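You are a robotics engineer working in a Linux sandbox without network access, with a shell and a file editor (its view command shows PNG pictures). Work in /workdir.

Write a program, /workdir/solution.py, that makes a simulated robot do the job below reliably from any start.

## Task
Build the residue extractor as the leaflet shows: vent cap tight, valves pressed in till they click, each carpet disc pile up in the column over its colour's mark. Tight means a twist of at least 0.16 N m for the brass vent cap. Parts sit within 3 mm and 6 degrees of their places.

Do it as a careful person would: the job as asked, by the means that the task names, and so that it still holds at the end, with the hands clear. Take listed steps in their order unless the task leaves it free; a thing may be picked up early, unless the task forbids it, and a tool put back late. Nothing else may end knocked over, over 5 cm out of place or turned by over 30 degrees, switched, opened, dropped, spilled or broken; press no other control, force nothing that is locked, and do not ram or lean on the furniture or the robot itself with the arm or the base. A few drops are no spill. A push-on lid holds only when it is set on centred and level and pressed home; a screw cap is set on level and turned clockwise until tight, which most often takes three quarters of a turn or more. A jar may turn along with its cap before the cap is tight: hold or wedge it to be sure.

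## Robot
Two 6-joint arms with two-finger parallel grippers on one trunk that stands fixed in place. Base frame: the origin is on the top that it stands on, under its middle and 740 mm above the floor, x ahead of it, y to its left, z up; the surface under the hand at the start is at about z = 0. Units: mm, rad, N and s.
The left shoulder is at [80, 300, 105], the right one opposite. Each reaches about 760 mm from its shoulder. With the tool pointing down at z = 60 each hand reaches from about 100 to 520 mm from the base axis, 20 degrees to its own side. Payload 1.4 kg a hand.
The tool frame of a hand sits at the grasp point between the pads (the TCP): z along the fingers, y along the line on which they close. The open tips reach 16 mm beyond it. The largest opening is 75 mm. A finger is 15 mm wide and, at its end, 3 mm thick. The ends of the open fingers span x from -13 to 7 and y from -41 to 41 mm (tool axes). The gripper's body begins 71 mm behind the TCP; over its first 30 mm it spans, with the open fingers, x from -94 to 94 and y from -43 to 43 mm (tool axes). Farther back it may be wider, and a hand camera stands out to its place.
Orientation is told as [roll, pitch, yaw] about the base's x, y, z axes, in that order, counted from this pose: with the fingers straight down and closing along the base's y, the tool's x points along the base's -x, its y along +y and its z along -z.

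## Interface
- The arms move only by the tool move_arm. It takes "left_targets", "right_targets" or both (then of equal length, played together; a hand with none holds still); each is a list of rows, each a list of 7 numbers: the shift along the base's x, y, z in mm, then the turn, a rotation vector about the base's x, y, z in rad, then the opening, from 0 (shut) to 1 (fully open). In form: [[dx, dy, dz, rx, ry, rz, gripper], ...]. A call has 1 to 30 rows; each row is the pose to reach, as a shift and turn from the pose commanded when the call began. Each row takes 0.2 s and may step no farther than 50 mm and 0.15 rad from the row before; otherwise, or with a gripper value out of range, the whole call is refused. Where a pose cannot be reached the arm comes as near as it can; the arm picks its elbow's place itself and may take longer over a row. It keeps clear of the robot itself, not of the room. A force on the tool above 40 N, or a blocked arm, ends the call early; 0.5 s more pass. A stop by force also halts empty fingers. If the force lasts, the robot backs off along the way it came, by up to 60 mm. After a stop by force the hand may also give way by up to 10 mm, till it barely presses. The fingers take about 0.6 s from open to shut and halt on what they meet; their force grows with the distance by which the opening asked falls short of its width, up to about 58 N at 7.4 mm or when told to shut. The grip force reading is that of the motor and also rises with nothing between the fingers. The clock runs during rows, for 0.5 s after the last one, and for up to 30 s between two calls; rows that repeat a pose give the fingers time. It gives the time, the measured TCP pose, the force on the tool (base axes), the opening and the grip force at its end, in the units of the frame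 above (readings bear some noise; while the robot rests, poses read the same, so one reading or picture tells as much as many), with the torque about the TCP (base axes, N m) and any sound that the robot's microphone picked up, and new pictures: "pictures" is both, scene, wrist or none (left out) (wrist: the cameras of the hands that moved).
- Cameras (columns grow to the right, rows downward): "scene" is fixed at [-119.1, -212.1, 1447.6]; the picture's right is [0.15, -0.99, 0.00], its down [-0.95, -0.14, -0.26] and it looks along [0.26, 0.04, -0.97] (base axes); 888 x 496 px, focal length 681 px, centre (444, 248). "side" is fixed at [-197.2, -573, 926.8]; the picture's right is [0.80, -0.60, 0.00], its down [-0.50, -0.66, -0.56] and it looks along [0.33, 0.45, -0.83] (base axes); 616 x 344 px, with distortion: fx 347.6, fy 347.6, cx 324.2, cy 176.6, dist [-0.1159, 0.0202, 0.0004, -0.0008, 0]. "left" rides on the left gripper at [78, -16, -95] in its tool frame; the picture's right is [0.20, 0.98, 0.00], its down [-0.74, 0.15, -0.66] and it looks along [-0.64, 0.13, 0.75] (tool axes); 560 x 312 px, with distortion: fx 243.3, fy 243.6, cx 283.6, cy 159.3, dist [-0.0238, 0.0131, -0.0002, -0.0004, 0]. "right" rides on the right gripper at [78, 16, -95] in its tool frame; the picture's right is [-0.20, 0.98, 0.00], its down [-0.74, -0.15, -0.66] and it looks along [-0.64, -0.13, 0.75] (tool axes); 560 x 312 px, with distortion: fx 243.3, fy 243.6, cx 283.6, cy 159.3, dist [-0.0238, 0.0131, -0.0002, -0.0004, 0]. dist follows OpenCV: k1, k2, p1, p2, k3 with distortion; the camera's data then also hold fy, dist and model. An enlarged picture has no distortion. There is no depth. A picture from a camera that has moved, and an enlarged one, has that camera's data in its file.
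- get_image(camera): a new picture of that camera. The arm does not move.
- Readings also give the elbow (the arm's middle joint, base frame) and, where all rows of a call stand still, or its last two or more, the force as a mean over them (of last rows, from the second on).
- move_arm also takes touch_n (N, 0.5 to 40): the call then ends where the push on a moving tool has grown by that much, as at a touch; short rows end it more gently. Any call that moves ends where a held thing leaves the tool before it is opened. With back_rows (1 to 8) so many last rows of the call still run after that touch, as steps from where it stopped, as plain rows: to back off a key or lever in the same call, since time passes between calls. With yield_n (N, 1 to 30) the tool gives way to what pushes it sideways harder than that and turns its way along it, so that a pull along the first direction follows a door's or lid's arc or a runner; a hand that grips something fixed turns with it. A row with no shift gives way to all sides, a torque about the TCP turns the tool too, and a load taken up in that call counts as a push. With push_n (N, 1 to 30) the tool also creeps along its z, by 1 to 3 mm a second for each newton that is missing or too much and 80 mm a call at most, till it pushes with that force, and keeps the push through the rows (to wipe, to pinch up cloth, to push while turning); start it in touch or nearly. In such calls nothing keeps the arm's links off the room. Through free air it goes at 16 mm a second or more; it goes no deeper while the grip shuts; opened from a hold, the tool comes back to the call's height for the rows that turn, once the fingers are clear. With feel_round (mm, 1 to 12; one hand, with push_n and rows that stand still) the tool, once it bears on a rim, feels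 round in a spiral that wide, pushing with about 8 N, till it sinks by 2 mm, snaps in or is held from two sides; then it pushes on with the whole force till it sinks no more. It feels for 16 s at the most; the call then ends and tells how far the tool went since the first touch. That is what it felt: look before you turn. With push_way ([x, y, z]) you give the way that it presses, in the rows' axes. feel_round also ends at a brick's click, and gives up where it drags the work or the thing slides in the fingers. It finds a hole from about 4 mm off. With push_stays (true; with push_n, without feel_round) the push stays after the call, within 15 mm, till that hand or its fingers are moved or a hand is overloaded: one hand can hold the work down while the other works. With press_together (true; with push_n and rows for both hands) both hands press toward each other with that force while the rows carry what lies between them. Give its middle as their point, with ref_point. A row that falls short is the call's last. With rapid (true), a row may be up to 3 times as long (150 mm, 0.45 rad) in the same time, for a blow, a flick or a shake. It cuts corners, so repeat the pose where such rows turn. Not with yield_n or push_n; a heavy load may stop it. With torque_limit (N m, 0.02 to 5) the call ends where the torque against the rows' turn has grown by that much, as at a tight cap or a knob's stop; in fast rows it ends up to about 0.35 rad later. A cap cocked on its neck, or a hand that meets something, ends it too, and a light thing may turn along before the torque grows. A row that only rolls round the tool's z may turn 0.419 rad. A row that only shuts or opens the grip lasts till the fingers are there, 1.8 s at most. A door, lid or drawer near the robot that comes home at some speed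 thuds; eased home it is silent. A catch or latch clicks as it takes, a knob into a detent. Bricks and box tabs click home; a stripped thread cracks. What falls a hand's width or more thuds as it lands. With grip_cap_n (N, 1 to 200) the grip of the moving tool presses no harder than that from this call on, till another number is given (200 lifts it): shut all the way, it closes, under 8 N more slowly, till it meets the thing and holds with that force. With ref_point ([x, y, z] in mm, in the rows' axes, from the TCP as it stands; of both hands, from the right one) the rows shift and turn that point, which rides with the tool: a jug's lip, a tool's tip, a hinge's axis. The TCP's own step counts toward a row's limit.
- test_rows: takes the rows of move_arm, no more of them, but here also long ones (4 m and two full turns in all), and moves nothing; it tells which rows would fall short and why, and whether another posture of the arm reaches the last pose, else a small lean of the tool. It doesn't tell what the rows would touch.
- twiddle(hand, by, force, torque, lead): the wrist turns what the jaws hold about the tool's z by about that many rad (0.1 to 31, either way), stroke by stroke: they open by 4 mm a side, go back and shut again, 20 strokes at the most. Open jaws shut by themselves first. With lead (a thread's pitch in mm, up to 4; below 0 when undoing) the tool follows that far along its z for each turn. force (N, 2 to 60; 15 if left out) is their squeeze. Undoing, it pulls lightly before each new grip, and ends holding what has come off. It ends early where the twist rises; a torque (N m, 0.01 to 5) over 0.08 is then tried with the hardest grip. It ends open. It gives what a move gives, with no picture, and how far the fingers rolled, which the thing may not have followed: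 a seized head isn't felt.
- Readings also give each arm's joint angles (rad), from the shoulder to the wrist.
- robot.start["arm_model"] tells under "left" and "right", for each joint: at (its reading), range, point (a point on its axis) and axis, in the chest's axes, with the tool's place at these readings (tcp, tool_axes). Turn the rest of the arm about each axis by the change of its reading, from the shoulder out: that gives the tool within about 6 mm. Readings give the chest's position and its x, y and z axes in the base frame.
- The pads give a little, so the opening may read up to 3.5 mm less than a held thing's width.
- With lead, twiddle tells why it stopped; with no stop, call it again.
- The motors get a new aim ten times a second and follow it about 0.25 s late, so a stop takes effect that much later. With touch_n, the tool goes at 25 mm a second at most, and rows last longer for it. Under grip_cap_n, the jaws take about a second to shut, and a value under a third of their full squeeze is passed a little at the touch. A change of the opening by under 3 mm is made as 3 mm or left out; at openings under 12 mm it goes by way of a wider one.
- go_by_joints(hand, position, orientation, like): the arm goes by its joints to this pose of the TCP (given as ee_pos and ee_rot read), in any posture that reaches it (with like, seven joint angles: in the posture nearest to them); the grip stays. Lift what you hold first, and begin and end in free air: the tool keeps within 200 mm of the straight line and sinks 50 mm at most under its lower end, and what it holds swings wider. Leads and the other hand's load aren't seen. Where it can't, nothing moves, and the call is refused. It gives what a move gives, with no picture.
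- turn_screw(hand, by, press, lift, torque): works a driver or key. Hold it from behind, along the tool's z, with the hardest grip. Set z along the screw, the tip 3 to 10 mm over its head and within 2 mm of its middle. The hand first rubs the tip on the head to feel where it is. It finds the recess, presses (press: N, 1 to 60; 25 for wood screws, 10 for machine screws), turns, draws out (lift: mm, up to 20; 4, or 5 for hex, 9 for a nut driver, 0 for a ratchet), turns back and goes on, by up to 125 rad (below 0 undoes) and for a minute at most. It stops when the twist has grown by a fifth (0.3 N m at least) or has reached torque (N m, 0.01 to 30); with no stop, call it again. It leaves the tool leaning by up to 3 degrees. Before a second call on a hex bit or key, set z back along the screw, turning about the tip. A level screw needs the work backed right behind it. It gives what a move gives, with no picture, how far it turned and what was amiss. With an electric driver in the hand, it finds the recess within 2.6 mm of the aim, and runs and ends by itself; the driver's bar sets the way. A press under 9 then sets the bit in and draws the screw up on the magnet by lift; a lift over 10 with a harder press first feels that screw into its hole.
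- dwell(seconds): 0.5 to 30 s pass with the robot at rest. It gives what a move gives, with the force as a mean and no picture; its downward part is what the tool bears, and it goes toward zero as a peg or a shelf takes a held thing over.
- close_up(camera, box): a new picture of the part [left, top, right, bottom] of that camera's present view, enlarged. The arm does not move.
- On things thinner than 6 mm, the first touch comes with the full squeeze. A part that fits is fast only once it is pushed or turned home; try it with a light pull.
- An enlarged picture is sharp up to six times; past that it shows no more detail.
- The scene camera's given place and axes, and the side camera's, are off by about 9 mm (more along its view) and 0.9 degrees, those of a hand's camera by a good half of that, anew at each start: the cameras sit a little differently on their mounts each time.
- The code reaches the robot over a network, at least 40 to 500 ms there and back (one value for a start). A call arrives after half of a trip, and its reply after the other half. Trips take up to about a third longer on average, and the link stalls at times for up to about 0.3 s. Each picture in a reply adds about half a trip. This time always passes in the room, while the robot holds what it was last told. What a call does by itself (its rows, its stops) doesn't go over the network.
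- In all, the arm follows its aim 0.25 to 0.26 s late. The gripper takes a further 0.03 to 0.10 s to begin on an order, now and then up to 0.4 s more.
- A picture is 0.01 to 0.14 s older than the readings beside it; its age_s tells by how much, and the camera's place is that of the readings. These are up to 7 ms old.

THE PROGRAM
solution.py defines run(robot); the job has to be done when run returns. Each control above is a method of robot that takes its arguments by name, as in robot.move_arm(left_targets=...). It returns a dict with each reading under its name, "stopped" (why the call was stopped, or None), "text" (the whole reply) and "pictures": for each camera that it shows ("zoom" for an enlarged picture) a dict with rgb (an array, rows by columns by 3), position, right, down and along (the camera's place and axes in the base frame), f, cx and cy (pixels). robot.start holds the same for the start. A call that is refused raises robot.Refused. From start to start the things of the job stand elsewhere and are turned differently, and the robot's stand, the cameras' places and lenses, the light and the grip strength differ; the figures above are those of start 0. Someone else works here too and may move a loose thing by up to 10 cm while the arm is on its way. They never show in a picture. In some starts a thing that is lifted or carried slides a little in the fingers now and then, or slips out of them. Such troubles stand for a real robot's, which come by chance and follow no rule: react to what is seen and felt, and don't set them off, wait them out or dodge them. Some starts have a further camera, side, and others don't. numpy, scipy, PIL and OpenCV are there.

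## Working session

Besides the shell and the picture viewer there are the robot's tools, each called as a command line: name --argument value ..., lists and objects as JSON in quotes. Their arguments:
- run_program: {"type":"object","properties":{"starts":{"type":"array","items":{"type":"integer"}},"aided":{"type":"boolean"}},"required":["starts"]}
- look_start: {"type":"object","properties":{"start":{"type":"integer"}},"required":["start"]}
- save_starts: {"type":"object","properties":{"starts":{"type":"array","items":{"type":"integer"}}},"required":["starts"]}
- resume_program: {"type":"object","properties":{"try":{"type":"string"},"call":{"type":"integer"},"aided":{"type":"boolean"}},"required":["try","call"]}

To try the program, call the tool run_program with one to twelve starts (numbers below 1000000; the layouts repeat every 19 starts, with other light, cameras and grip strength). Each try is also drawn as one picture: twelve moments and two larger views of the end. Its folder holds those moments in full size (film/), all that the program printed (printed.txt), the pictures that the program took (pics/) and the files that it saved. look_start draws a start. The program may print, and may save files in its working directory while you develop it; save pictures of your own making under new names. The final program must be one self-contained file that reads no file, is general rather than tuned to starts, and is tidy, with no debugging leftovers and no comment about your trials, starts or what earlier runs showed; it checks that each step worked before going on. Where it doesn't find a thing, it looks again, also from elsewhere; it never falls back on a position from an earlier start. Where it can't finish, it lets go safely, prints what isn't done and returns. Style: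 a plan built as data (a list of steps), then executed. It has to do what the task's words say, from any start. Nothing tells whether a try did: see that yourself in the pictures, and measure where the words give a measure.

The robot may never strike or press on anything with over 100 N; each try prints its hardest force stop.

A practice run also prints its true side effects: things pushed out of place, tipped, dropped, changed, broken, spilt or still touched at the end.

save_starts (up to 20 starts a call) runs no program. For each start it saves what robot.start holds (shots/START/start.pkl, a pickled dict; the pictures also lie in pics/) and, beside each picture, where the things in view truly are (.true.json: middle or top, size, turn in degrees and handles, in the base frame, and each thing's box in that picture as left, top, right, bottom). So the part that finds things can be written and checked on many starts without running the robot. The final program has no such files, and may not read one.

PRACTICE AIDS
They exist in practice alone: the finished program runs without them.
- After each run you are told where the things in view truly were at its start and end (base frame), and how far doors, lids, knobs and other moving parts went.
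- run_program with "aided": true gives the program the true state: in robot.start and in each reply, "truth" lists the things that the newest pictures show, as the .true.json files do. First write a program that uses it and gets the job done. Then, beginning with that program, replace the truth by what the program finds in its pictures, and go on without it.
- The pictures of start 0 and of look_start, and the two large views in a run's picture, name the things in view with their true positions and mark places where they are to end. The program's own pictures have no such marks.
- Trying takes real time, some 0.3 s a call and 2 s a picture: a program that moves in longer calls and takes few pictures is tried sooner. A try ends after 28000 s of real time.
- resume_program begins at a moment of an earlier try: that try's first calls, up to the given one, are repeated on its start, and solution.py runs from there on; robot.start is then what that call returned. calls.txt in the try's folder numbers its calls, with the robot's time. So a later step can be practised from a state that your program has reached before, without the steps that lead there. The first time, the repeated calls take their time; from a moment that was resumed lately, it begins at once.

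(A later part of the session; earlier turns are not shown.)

View /workdir/v/a.png

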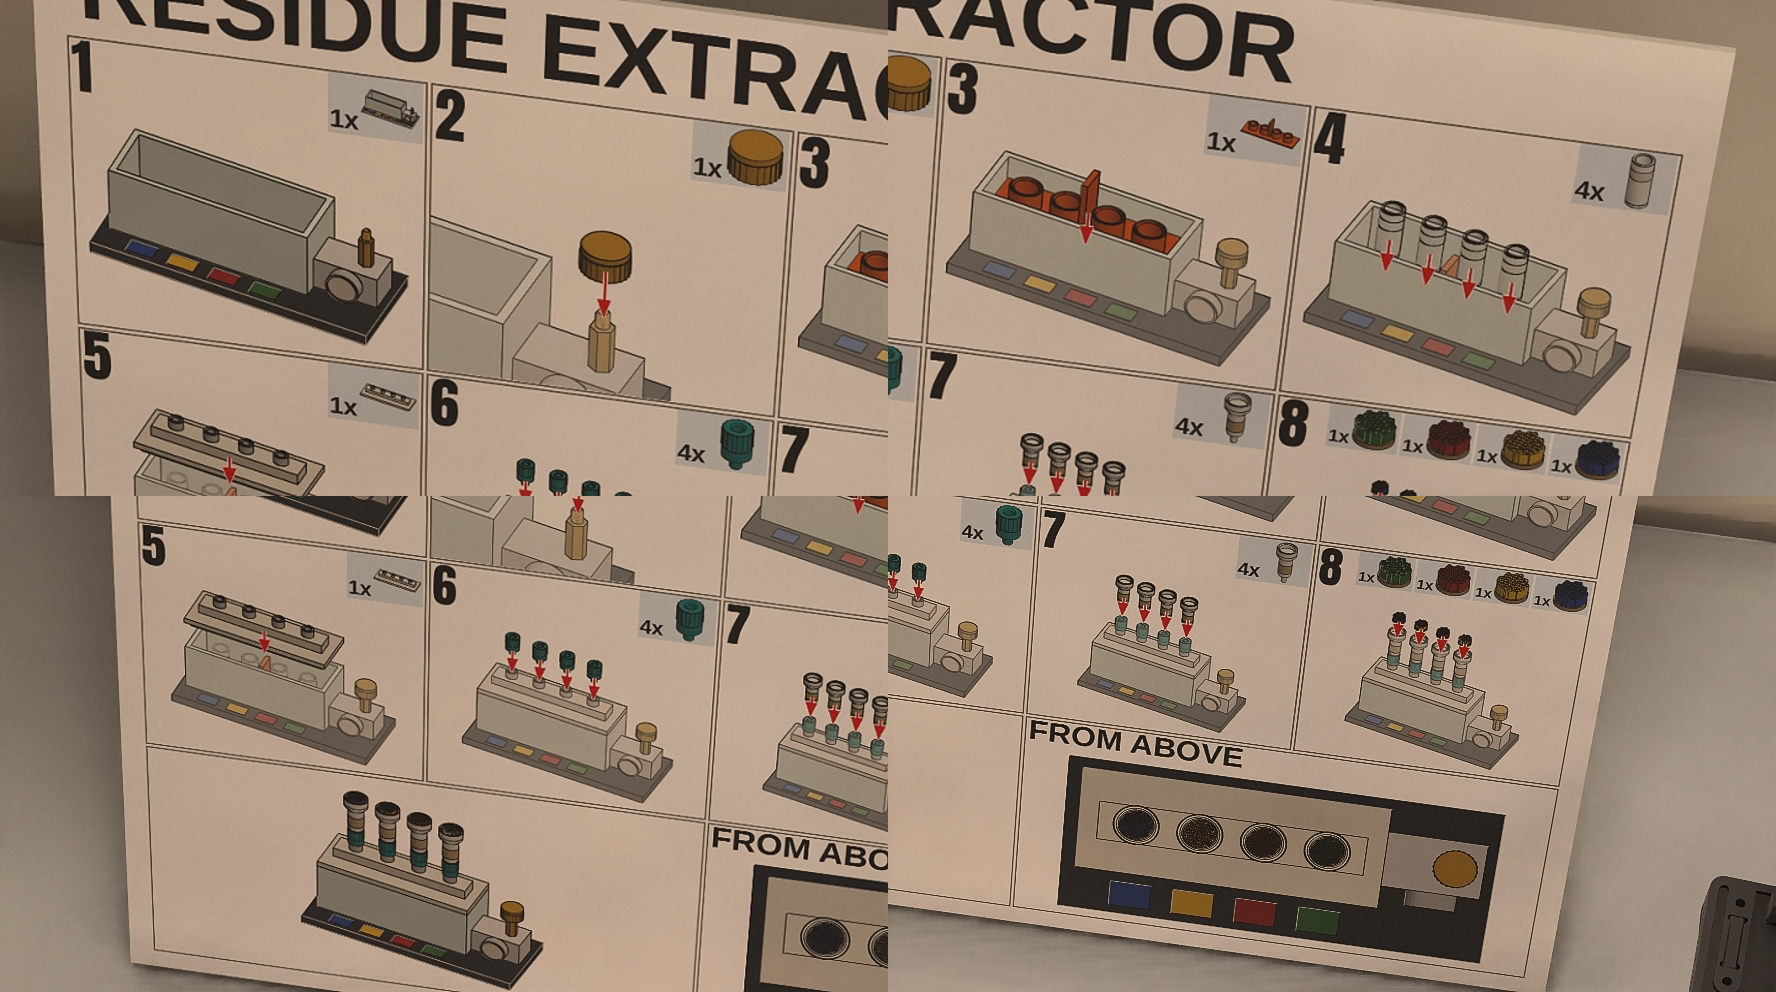

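View /workdir/v/b.png

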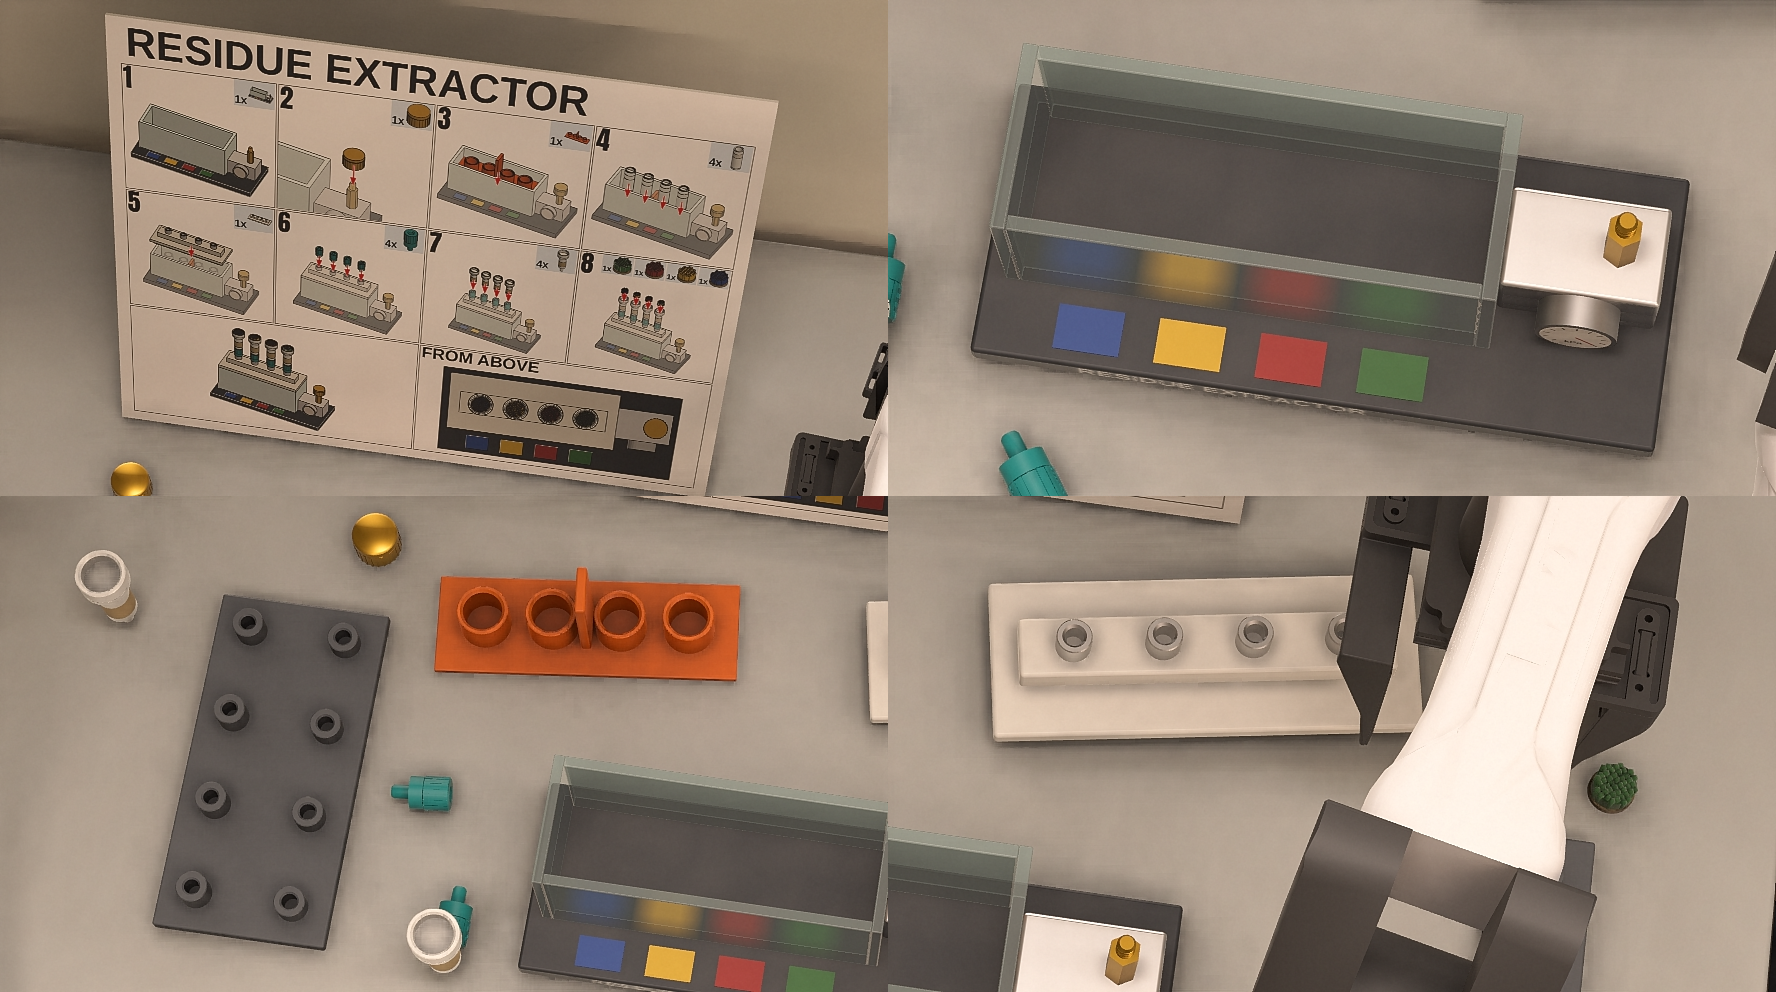

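View /workdir/runs/002_start0/film.png

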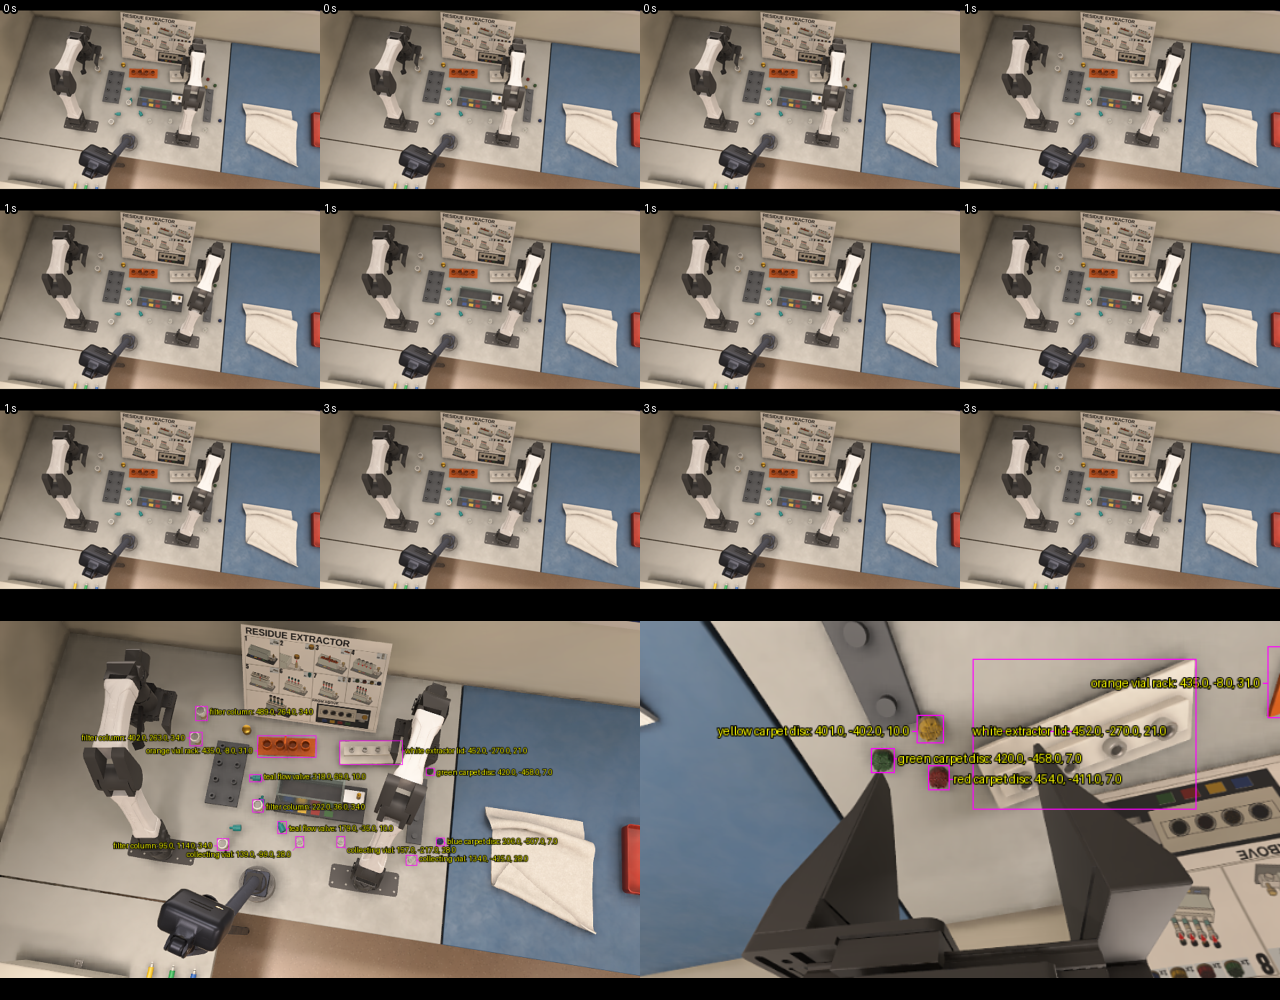

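View /workdir/v/m1.png

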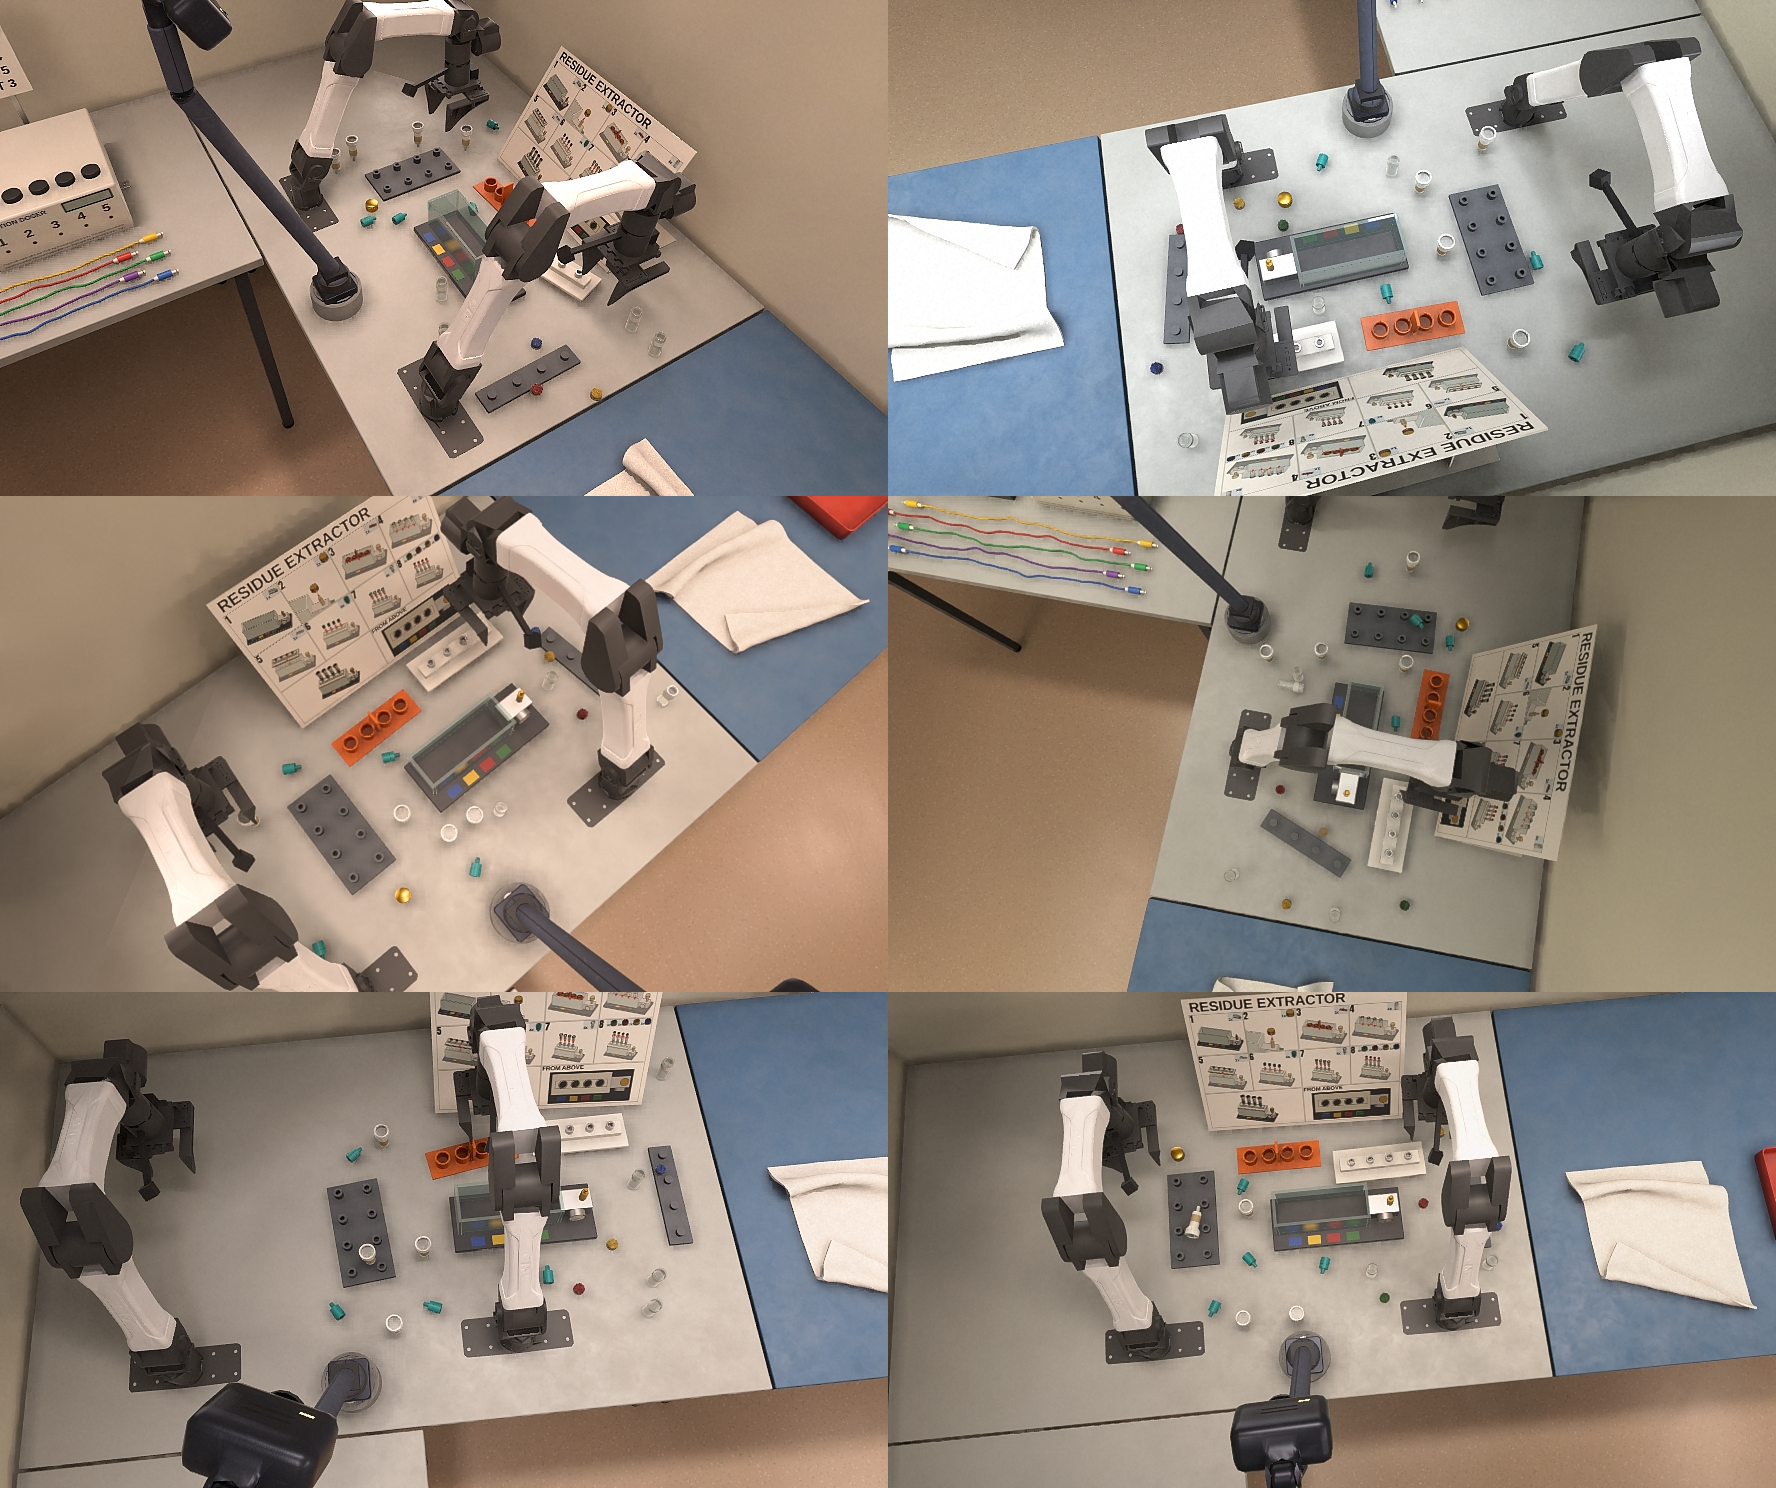

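View /workdir/v/m2.png

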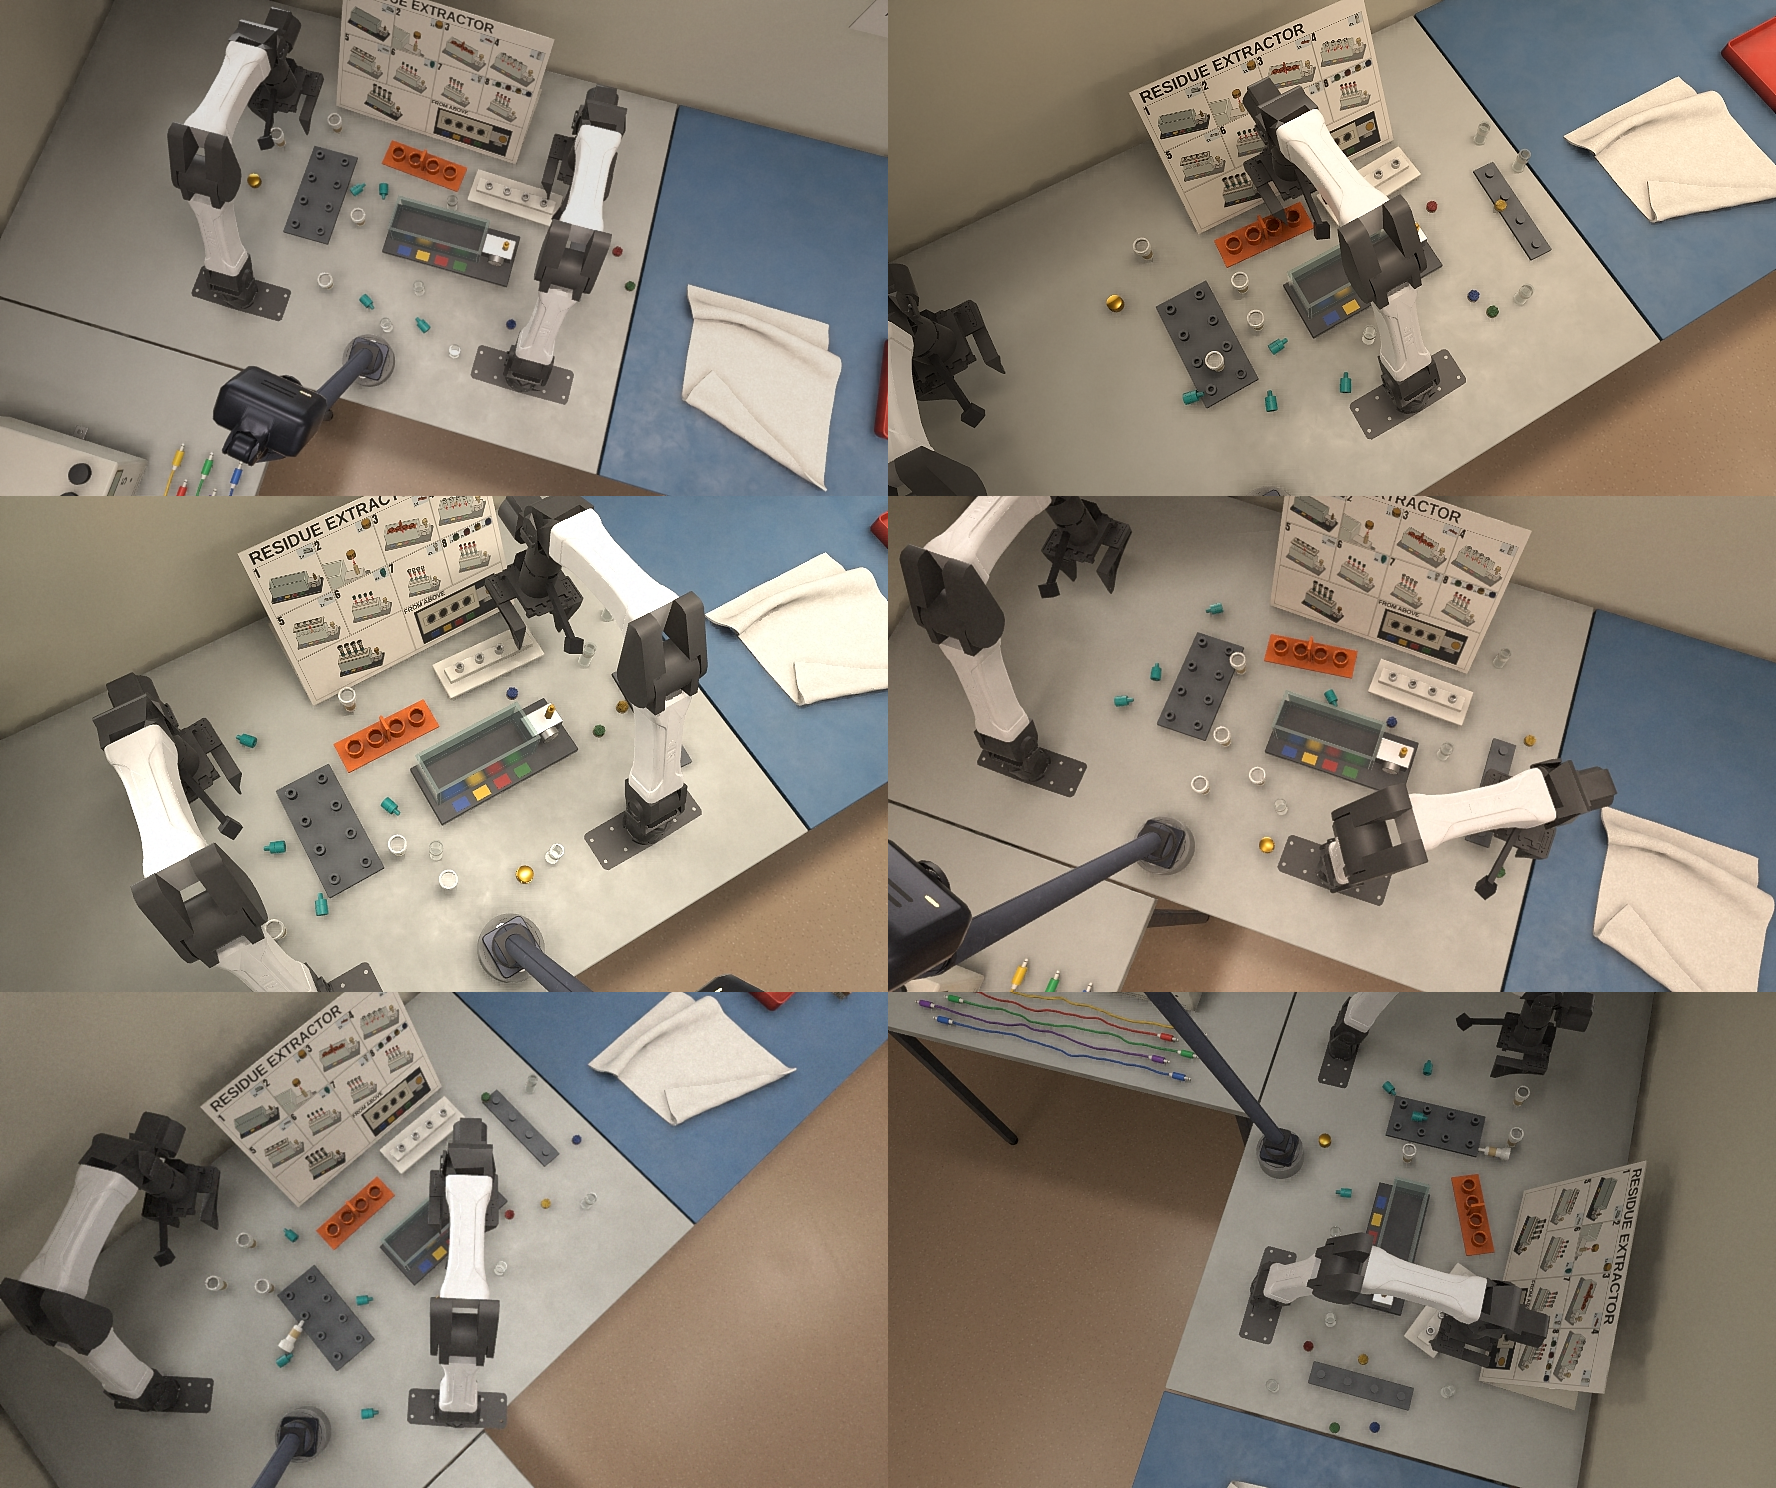

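```bash
cd /workdir; python3 -c "
import json,glob
for s in range(19):
    seen={}
    for f in sorted(glob.glob(f'shots/{s}/pics/*.true.json')):
        for t in json.load(open(f))['things']:
            seen[(t['name'],tuple(t['centre']))]=t
    out=[]
    for k in sorted(seen):
        t=seen[k]; n=t['name'].split(); n=n[0][0]+n[-1][:3]
        c=t['centre']
        out.append(f'{n}({c[0]:.0f},{c[1]:.0f}'+(f',z{c[2]:.0f},T{t[\"tilt\"]}' if (t['tilt'] not in(0,) and 'val' not in n) or t['foot_top_z'][0]>1 or ('val' in n and t['tilt']!=90) else '')+(f',y{t[\"yaw\"]:.0f}' if n in('orac','wlid') else '')+')')
    print(s,' '.join(out))
"
```

```text
0 bdis(206,-507) cvia(134,-425) cvia(139,-99) cvia(157,-217) cvia(244,-337) fcol(95,114) fcol(222,36) fcol(402,263) fcol(489,264) gdis(420,-458) orac(435,-8,y-83) rdis(454,-411) tval(179,-35) tval(318,69) wlid(452,-270,y-80) ydis(401,-402,z10,T27)
1 bdis(448,-434) cvia(130,-394) cvia(170,-91) cvia(287,-278) cvia(456,-343) fcol(158,196) fcol(290,343) fcol(379,254,z42,T0) fcol(432,38) gdis(433,-243) orac(410,114,y180) rdis(143,-348) tval(149,14) tval(161,267) wlid(419,-110,y100) ydis(134,-163)
2 bdis(186,-720) cvia(98,-640) cvia(122,-234) cvia(188,-310) cvia(276,-683) fcol(139,-23) fcol(140,-133) fcol(315,72) fcol(479,22) gdis(446,-417) orac(410,-238,y82) rdis(487,-557) tval(110,41) tval(199,-72,z11,T96) wlid(237,-538,y179) ydis(362,-465)
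3 bdis(410,-442,z7,T180) cvia(121,-144) cvia(444,-122) cvia(503,-447) cvia(508,-495) fcol(87,-2) fcol(212,118,z42,T0) fcol(230,280) fcol(450,74) gdis(202,-393) orac(378,-32,y-90) rdis(147,-471) tval(134,201) tval(308,259) wlid(425,-286,y-97) ydis(161,-423)
4 bdis(440,-677) cvia(135,-487) cvia(141,-293) cvia(186,-192) cvia(433,-589) fcol(93,-140,z11,T83) fcol(176,7,z11,T83) fcol(241,100) fcol(439,115) gdis(374,-449) orac(390,-235,y91) rdis(235,-702) tval(135,-57) tval(457,-86) wlid(444,-455,y-88) ydis(143,-383)
5 bdis(131,-77) cvia(33,-111) cvia(146,67) cvia(156,-168) cvia(348,-218) fcol(149,249) fcol(249,389) fcol(343,348) fcol(524,270) gdis(361,-143) orac(415,59,y-97) rdis(335,-400) tval(310,418) tval(483,57) wlid(431,-175,y-90) ydis(383,-380)
6 bdis(269,-347) cvia(244,-289) cvia(309,-269) cvia(428,-351) cvia(462,-440) fcol(145,126,z42,T0) fcol(211,146,z42,T0) fcol(230,265) fcol(375,-28) gdis(175,-144) orac(441,31,y-89) rdis(156,-363) tval(130,-110) tval(485,200) wlid(435,-205,y-90) ydis(179,-428)
7 bdis(283,-282) cvia(133,-193) cvia(184,-95) cvia(465,-342) cvia(466,-406) fcol(155,352) fcol(210,374) fcol(370,344) fcol(466,276) gdis(180,-190) orac(446,66,y-86) rdis(224,-366,z11,T33) tval(149,164) tval(573,314) wlid(421,-144,y-71) ydis(313,-424)
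8 bdis(409,-479) cvia(133,16) cvia(248,-326) cvia(368,-182) cvia(540,-438) fcol(126,202) fcol(187,57) fcol(317,61) fcol(508,131) gdis(197,-213) orac(437,-26,y-93) rdis(162,-401) tval(373,-57) tval(546,240) wlid(435,-255,y-90) ydis(134,-286)
9 bdis(388,-386,z10,T25) cvia(121,-482) cvia(158,-93) cvia(287,-330) cvia(510,-376) fcol(175,-44) fcol(179,11) fcol(257,53) fcol(424,269) gdis(262,-474) orac(432,-15,y-89) rdis(199,-341) tval(106,7) tval(466,159) wlid(457,-232,y-91) ydis(329,-371,z11,T33)
10 bdis(256,-437,z7,T180) cvia(84,-559) cvia(124,-131,z11,T90) cvia(137,-106) cvia(311,-598) fcol(64,-79) fcol(181,-52) fcol(344,196) fcol(367,-47) gdis(453,-556) orac(442,-125,y-92) rdis(146,-364) tval(371,-175) tval(463,33) wlid(399,-394,y-91) ydis(207,-599)
11 bdis(347,-621,z15,T0) cvia(75,-544) cvia(130,-563) cvia(326,-565) cvia(562,-671) fcol(89,-84) fcol(220,-46,z42,T0) fcol(227,-147) fcol(462,-88) gdis(366,-417) orac(423,-260,y-80) rdis(129,-425) tval(135,24) tval(162,-372) wlid(441,-474,y-90) ydis(208,-502)
12 bdis(231,-421) cvia(152,-390) cvia(159,-150) cvia(351,-444) cvia(498,-324) fcol(82,7) fcol(83,111) fcol(300,203,z19,T83) fcol(308,91) gdis(104,-171) orac(430,20,y-90) rdis(295,-275) tval(115,177) tval(367,102) wlid(392,-192,y-89) ydis(450,-331)
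13 bdis(151,-253) cvia(64,-158) cvia(77,-12) cvia(167,-53) cvia(361,-68) fcol(124,128) fcol(271,107) fcol(393,328) fcol(459,220) gdis(296,-469) orac(435,16,y-96) rdis(361,-428) tval(343,135) tval(351,82) wlid(414,-193,y-93) ydis(326,-319)
14 bdis(148,-493) cvia(103,-564) cvia(176,-290) cvia(322,-715) cvia(409,-685) fcol(257,-41,z42,T0) fcol(288,-132) fcol(362,-140) fcol(503,-20) gdis(107,-506) orac(442,-224,y-93) rdis(333,-524) tval(128,-216) tval(235,19,z11,T96) wlid(428,-442,y-86) ydis(268,-634,z15,T0)
15 bdis(371,-233) cvia(89,-137) cvia(187,26) cvia(362,-382) cvia(420,-472) fcol(132,34) fcol(196,297) fcol(219,76) fcol(484,31) gdis(235,-328) orac(411,-1,y-91) rdis(417,-518) tval(289,53) tval(324,251) wlid(447,-228,y-92) ydis(253,-389)
16 bdis(359,-314) cvia(133,-172) cvia(312,-586) cvia(329,-425) cvia(547,-478) fcol(119,-28) fcol(167,-118) fcol(216,-31) fcol(361,-5) gdis(152,-581) orac(440,-121,y-83) rdis(114,-380) tval(231,185) tval(468,96) wlid(434,-349,y-92) ydis(410,-575)
17 bdis(641,-540) cvia(344,-377) cvia(496,-559) cvia(602,-263) cvia(759,-435) fcol(190,42,z13,T87) fcol(282,99) fcol(284,199) fcol(375,147) gdis(731,-336,z15,T0) orac(456,-63,y136) rdis(465,-396) tval(140,55) tval(268,-99) wlid(637,-201,y-46) ydis(493,-473)
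18 bdis(336,-500) cvia(124,-477) cvia(163,-147) cvia(199,-322) cvia(456,-399) fcol(267,60) fcol(446,128,z12,T83) fcol(472,255) fcol(478,155) gdis(261,-521) orac(431,-21,y-67) rdis(169,-382) tval(192,220) tval(271,165,z17,T90) wlid(419,-239,y-112) ydis(282,-379)
```

```bash
mkdir -p /workdir/dev; cd /workdir/dev; cat > k0.py <<'E'
import numpy as np, cv2
from scipy.spatial.transform import Rotation as Rot
def rx(a): c,s=np.cos(a),np.sin(a); return np.array([[1,0,0],[0,c,-s],[0,s,c]])
def ry(a): c,s=np.cos(a),np.sin(a); return np.array([[c,0,s],[0,1,0],[-s,0,c]])
def rz(a): c,s=np.cos(a),np.sin(a); return np.array([[c,-s,0],[s,c,0],[0,0,1]])
DOWN=np.diag([-1.,1,-1])
def rpy2R(r): return rz(r[2])@ry(r[1])@rx(r[0])@DOWN
def R2rpy(R): return Rot.from_matrix(R@DOWN).as_euler('xyz')
SIDE={'left':1,'right':-1}
G=np.array([264.,245,60,74,166.3,44])
def qread(h,j):
    s=-SIDE[h]; return np.array([s*j[0],j[1],j[3],j[4],s*(j[5]-np.pi/2),s*j[6]])
def fk(h,q,G=G):
    R=rz(q[0]); p=np.array([60,300*SIDE[h],105.])+R@[20,0,0]
    R=R@ry(q[1]); p=p+R@[0,0,G[0]]
    R=R@ry(q[2]); p=p+R@[-G[2],0,G[1]]
    R=R@ry(q[3]); p=p+R@[0,0,G[3]]
    R=R@rx(q[4])@rz(q[5]); p=p+R@[G[5],0,G[4]]
    return p,R
def ik(h,p,R):
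    w=p-R@[G[5],0,G[4]]-[60,300*SIDE[h],105.]
    q1=np.arctan2(w[1],w[0]); M=rz(-q1)@R
    q5=np.arcsin(-M[1,2]); th=np.arctan2(M[0,2],M[2,2])%(2*np.pi); q6=np.arctan2(M[1,0],M[1,1])
    r=np.hypot(w[0],w[1])-20-G[3]*np.sin(th); z=w[2]-G[3]*np.cos(th)
    L2=np.hypot(G[1],G[2]); c=(r*r+z*z-G[0]**2-L2**2)/(2*G[0]*L2)
    if abs(c)>1: return None
    e=np.arccos(c); q2=np.arctan2(r,z)-np.arctan2(L2*np.sin(e),G[0]+L2*c); q3=e+np.arctan2(G[2],G[1])
    return np.array([q1,q2,q3,th-q2-q3,q5,q6])
def ok(h,q,m=0.02):
    if q is None: return False
    lo=np.array([-2.583,-1.535,0.035,-1.535,-1.535,-2.059]); hi=np.array([2.583,2.059,3.054,1.535,1.535,2.059])
    return bool(np.all(q>lo+m) and np.all(q<hi-m))
E
python3 -c "
from k0 import *
import pickle
from scipy.optimize import least_squares
D=[pickle.load(open(f'../shots/{s}/start.pkl','rb')) for s in range(19)]
for d in D[:19:3]:
  for h in SIDE:
    m=d['arm_model'][h]; q=qread(h,m['at']); p,R=fk(h,q)
    print(h,np.round(p-m['tcp']-[0,0,105],2),np.round(Rot.from_matrix(R@np.array(m['tool_axes'])).as_rotvec(),4),np.round(p-d[h+'_ee_pos'],2), np.round(R2rpy(R)-d[h+'_ee_rot'],4), np.round(ik(h,p,R)-q,5))
for pitch in [0,15,30,45,60,90,-15,-30,-45]:
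  print('pitch',pitch)
  for z in [10,60,100,130,160,200,240]:
    rs=[r for r in range(0,800,5) if ok('right',ik('right',np.array([60+r,-300,z]),ry(-np.radians(pitch))@DOWN))]
    print('   ',z,(rs[0],rs[-1]) if rs else None,end='')
  print()
"
```

```text
left [ 0.01 -0.01 -0.03] [-0.0001 -0.0001 -0.0001] [-0.09 -0.01  0.07] [ 0.     -0.0005  0.0008] [ 0. -0.  0.  0. -0.  0.]
right [-0.04 -0.03 -0.02] [ 0.0001 -0.0001 -0.0001] [ 0.16 -0.13 -0.12] [ 0.001   0.0002 -0.0007] [-0. -0.  0. -0.  0. -0.]
left [ 0.01 -0.04  0.01] [ 0.     -0.0001 -0.    ] [ 0.01 -0.04 -0.09] [ 0.0001  0.0001 -0.0004] [ 0. -0.  0.  0.  0.  0.]
right [ 0.01 -0.03  0.01] [-0.  0. -0.] [-0.09 -0.03  0.11] [-0.     -0.0005 -0.0002] [ 0.  0.  0. -0.  0.  0.]
left [ 0.02 -0.03 -0.11] [-0.0001  0.0001 -0.0001] [ 0.12 -0.03  0.09] [-0.0004  0.0008 -0.001 ] [-0.  0. -0. -0.  0. -0.]
right [ 0.06  0.05 -0.11] [0.     0.     0.0001] [ 0.16  0.15 -0.01] [ 0.0005 -0.0001 -0.001 ] [-0.  0. -0.  0. -0. -0.]
left [ 0.   -0.07 -0.08] [ 0.     -0.     -0.0001] [ 0.   -0.17 -0.08] [ 0.0008 -0.0005 -0.0003] [-0.  0. -0.  0. -0. -0.]
right [-0.03 -0.01 -0.08] [ 0.      0.     -0.0001] [-0.23 -0.01 -0.08] [-0.0008  0.0011  0.0002] [-0.  0. -0. -0.  0. -0.]
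left [ 0.01 -0.06 -0.06] [ 0.      0.0001 -0.    ] [ 0.01 -0.16 -0.26] [ 0.0007 -0.0005 -0.0007] [ 0.  0. -0.  0.  0.  0.]
right [ 0.05 -0.01 -0.07] [-0.0001  0.     -0.0001] [-0.25 -0.11 -0.07] [0.0001 0.0003 0.0006] [-0. -0.  0. -0.  0. -0.]
left [ 0.04  0.04 -0.04] [-0.  0.  0.] [ 0.04  0.04 -0.14] [-0.0004  0.0001 -0.001 ] [ 0. -0.  0.  0.  0.  0.]
right [ 0.06 -0.03 -0.05] [-0.     -0.0001 -0.0001] [-0.04 -0.03  0.05] [-0.0002  0.0004 -0.0011] [-0.  0.  0. -0. -0.  0.]
left [-0.01  0.06 -0.03] [ 0.0001 -0.      0.0001] [-0.01  0.06 -0.03] [-0.0002 -0.0005 -0.0008] [ 0. -0.  0. -0.  0.  0.]
right [ 0.   -0.04 -0.07] [-0.0001 -0.0001  0.0001] [ 0.1  -0.04  0.03] [ 0.0009 -0.      0.0002] [-0.  0.  0.  0.  0. -0.]
pitch 0
    10 (0, 465)    60 (10, 440)    100 (40, 405)    130 (80, 370)    160 (140, 310)    200 None    240 None
pitch 15
    10 (10, 530)    60 (20, 515)    100 (40, 495)    130 (60, 475)    160 (85, 450)    200 (140, 395)    240 None
pitch 30
    10 (65, 600)    60 (50, 580)    100 (50, 565)    130 (50, 550)    160 (60, 530)    200 (85, 500)    240 (125, 460)
pitch 45
    10 (135, 660)    60 (105, 650)    100 (90, 635)    130 (90, 620)    160 (90, 605)    200 (90, 580)    240 (90, 550)
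pitch 60
    10 (275, 715)    60 (175, 705)    100 (155, 695)    130 (135, 685)    160 (125, 675)    200 (125, 655)    240 (125, 630)
pitch 90
    10 (520, 770)    60 (445, 775)    100 (345, 775)    130 (320, 770)    160 (235, 765)    200 (220, 755)    240 (190, 740)
pitch -15
    10 (0, 385)    60 (0, 340)    100 (50, 285)    130 None    160 None    200 None    240 None
pitch -30
    10 (0, 295)    60 (0, 235)    100 None    130 None    160 None    200 None    240 None
pitch -45
    10 (0, 210)    60 (0, 140)    100 None    130 None    160 None    200 None    240 None
```

```bash
cd /workdir/dev; cat > h0.py <<'E'
from k0 import *
import pickle,time
class Rec:
    def __init__(s,robot):
        s.robot=robot; s.log=[]; s.last=robot.start; s.cmd={}; s.grip={'left':1,'right':1}; s.keep('start',{},robot.start)
        for h in SIDE: s.cmd[h]=s.pose(h)
    def keep(s,m,k,r):
        r=dict(r); r['pictures']={c:{**p,'rgb':cv2.imencode('.png',p['rgb'][:,:,::-1])[1]} for c,p in r.get('pictures',{}).items()}
        s.log.append((m,k,r,{h:(p.copy(),R.copy()) for h,(p,R) in s.cmd.items()}))
    def call(s,m,**k):
        r=getattr(s.robot,m)(**k)
        if 'left_ee_pos' in r: s.last=r
        s.keep(m,k,r); return r
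    def pose(s,h): return fk(h,s.q(h))
    def q(s,h): return ik(h,np.array(s.last[h+'_ee_pos']),rpy2R(s.last[h+'_ee_rot']))
    def go(s,h,p,R):
        s.cmd[h]=(np.array(p,float),R)
        return s.call('go_by_joints',hand=h,position=list(map(float,p)),orientation=list(map(float,R2rpy(R))))
    def rows(s,h,poses,g):
        p0,R0=s.cmd[h]
        return [[*map(float,p-p0),*map(float,Rot.from_matrix(R@R0.T).as_rotvec()),g] for p,R in poses]
    def line(s,h,p,R=None,g=None,step=40,hold=0,joint=False,**k):
        p0,R0=s.cmd[h]; R=R0 if R is None else R; p=np.array(p,float)
        if g is not None: s.grip[h]=g
        if joint:
            a,b=ik(h,p0,R0),ik(h,p,R)
            for n in range(1,60):
                P=[fk(h,a+(b-a)*i/n) for i in range(n+1)]
                if all(np.linalg.norm(P[i][0]-P[i+1][0])<step and Rot.from_matrix(P[i][1]@P[i+1][1].T).magnitude()<.14 for i in range(n)): break
            P=P[1:]
        else:
            v=Rot.from_matrix(R@R0.T).as_rotvec(); n=int(max(np.linalg.norm(p-p0)/step,np.linalg.norm(v)/.14))+1
            P=[(p0+(p-p0)*i/n,Rot.from_rotvec(v*i/n).as_matrix()@R0) for i in range(1,n+1)]
        P+=[P[-1]]*hold
        while P:
            rows=s.rows(h,P[:30],s.grip[h]); s.cmd[h]=P[:30][-1]; P=P[30:]
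            r=s.call('move_arm',**{h+'_targets':rows},**(k if not P else {}))
            if r['stopped']: print('STOP',r['stopped']); break
        return r
    def dump(s): pickle.dump(s.log,open('log.pkl','wb'))
def tool(h,p,pitch=0,spin=0,roll=0,az=None):
    if az is None: az=np.arctan2(p[1]-300*SIDE[h],p[0]-60)
    return rz(az)@ry(-np.radians(pitch))@rx(np.radians(roll))@rz(np.radians(spin))@DOWN
E
cat > ../solution.py <<'E'
import sys,os,time; sys.path.insert(0,'/workdir/dev')
from h0 import *
def run(robot):
    print(os.getcwd(),os.cpu_count())
    r=Rec(robot)
    try:
        t=time.time()
        for h in SIDE:
            p=[380,250*SIDE[h],170]; print(r.go(h,p,tool(h,p,20))['text'])
        print('t',time.time()-t)
        rng=np.random.default_rng(0)
        for h,box in (('right',([250,-380],[400,-40])),('left',([250,-60],[420,200]))):
            n=0
            while n<16:
                p=[*rng.uniform(*box),rng.uniform(135,200)]
                R=tool(h,p,rng.uniform(0,30),rng.uniform(-80,80),rng.uniform(-20,20))
                if not ok(h,ik(h,np.array(p),R),.08): continue
                cam=p+R@[78,0,-95]
                if cam[2]<150: continue
                n+=1
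                a=r.line(h,p,R,joint=True,pictures='wrist',hold=2)
                print(h,np.round(r.pose(h)[0]-p,1),np.round(r.q(h)-ik(h,*r.cmd[h]),3),a[h+'_force'],a[h+'_moment'],round(time.time()-t,1))
            p=[330,480*SIDE[h],170]; r.line(h,p,tool(h,p,20),joint=True)
    finally: r.dump()
E
```

```text
(no output)
```

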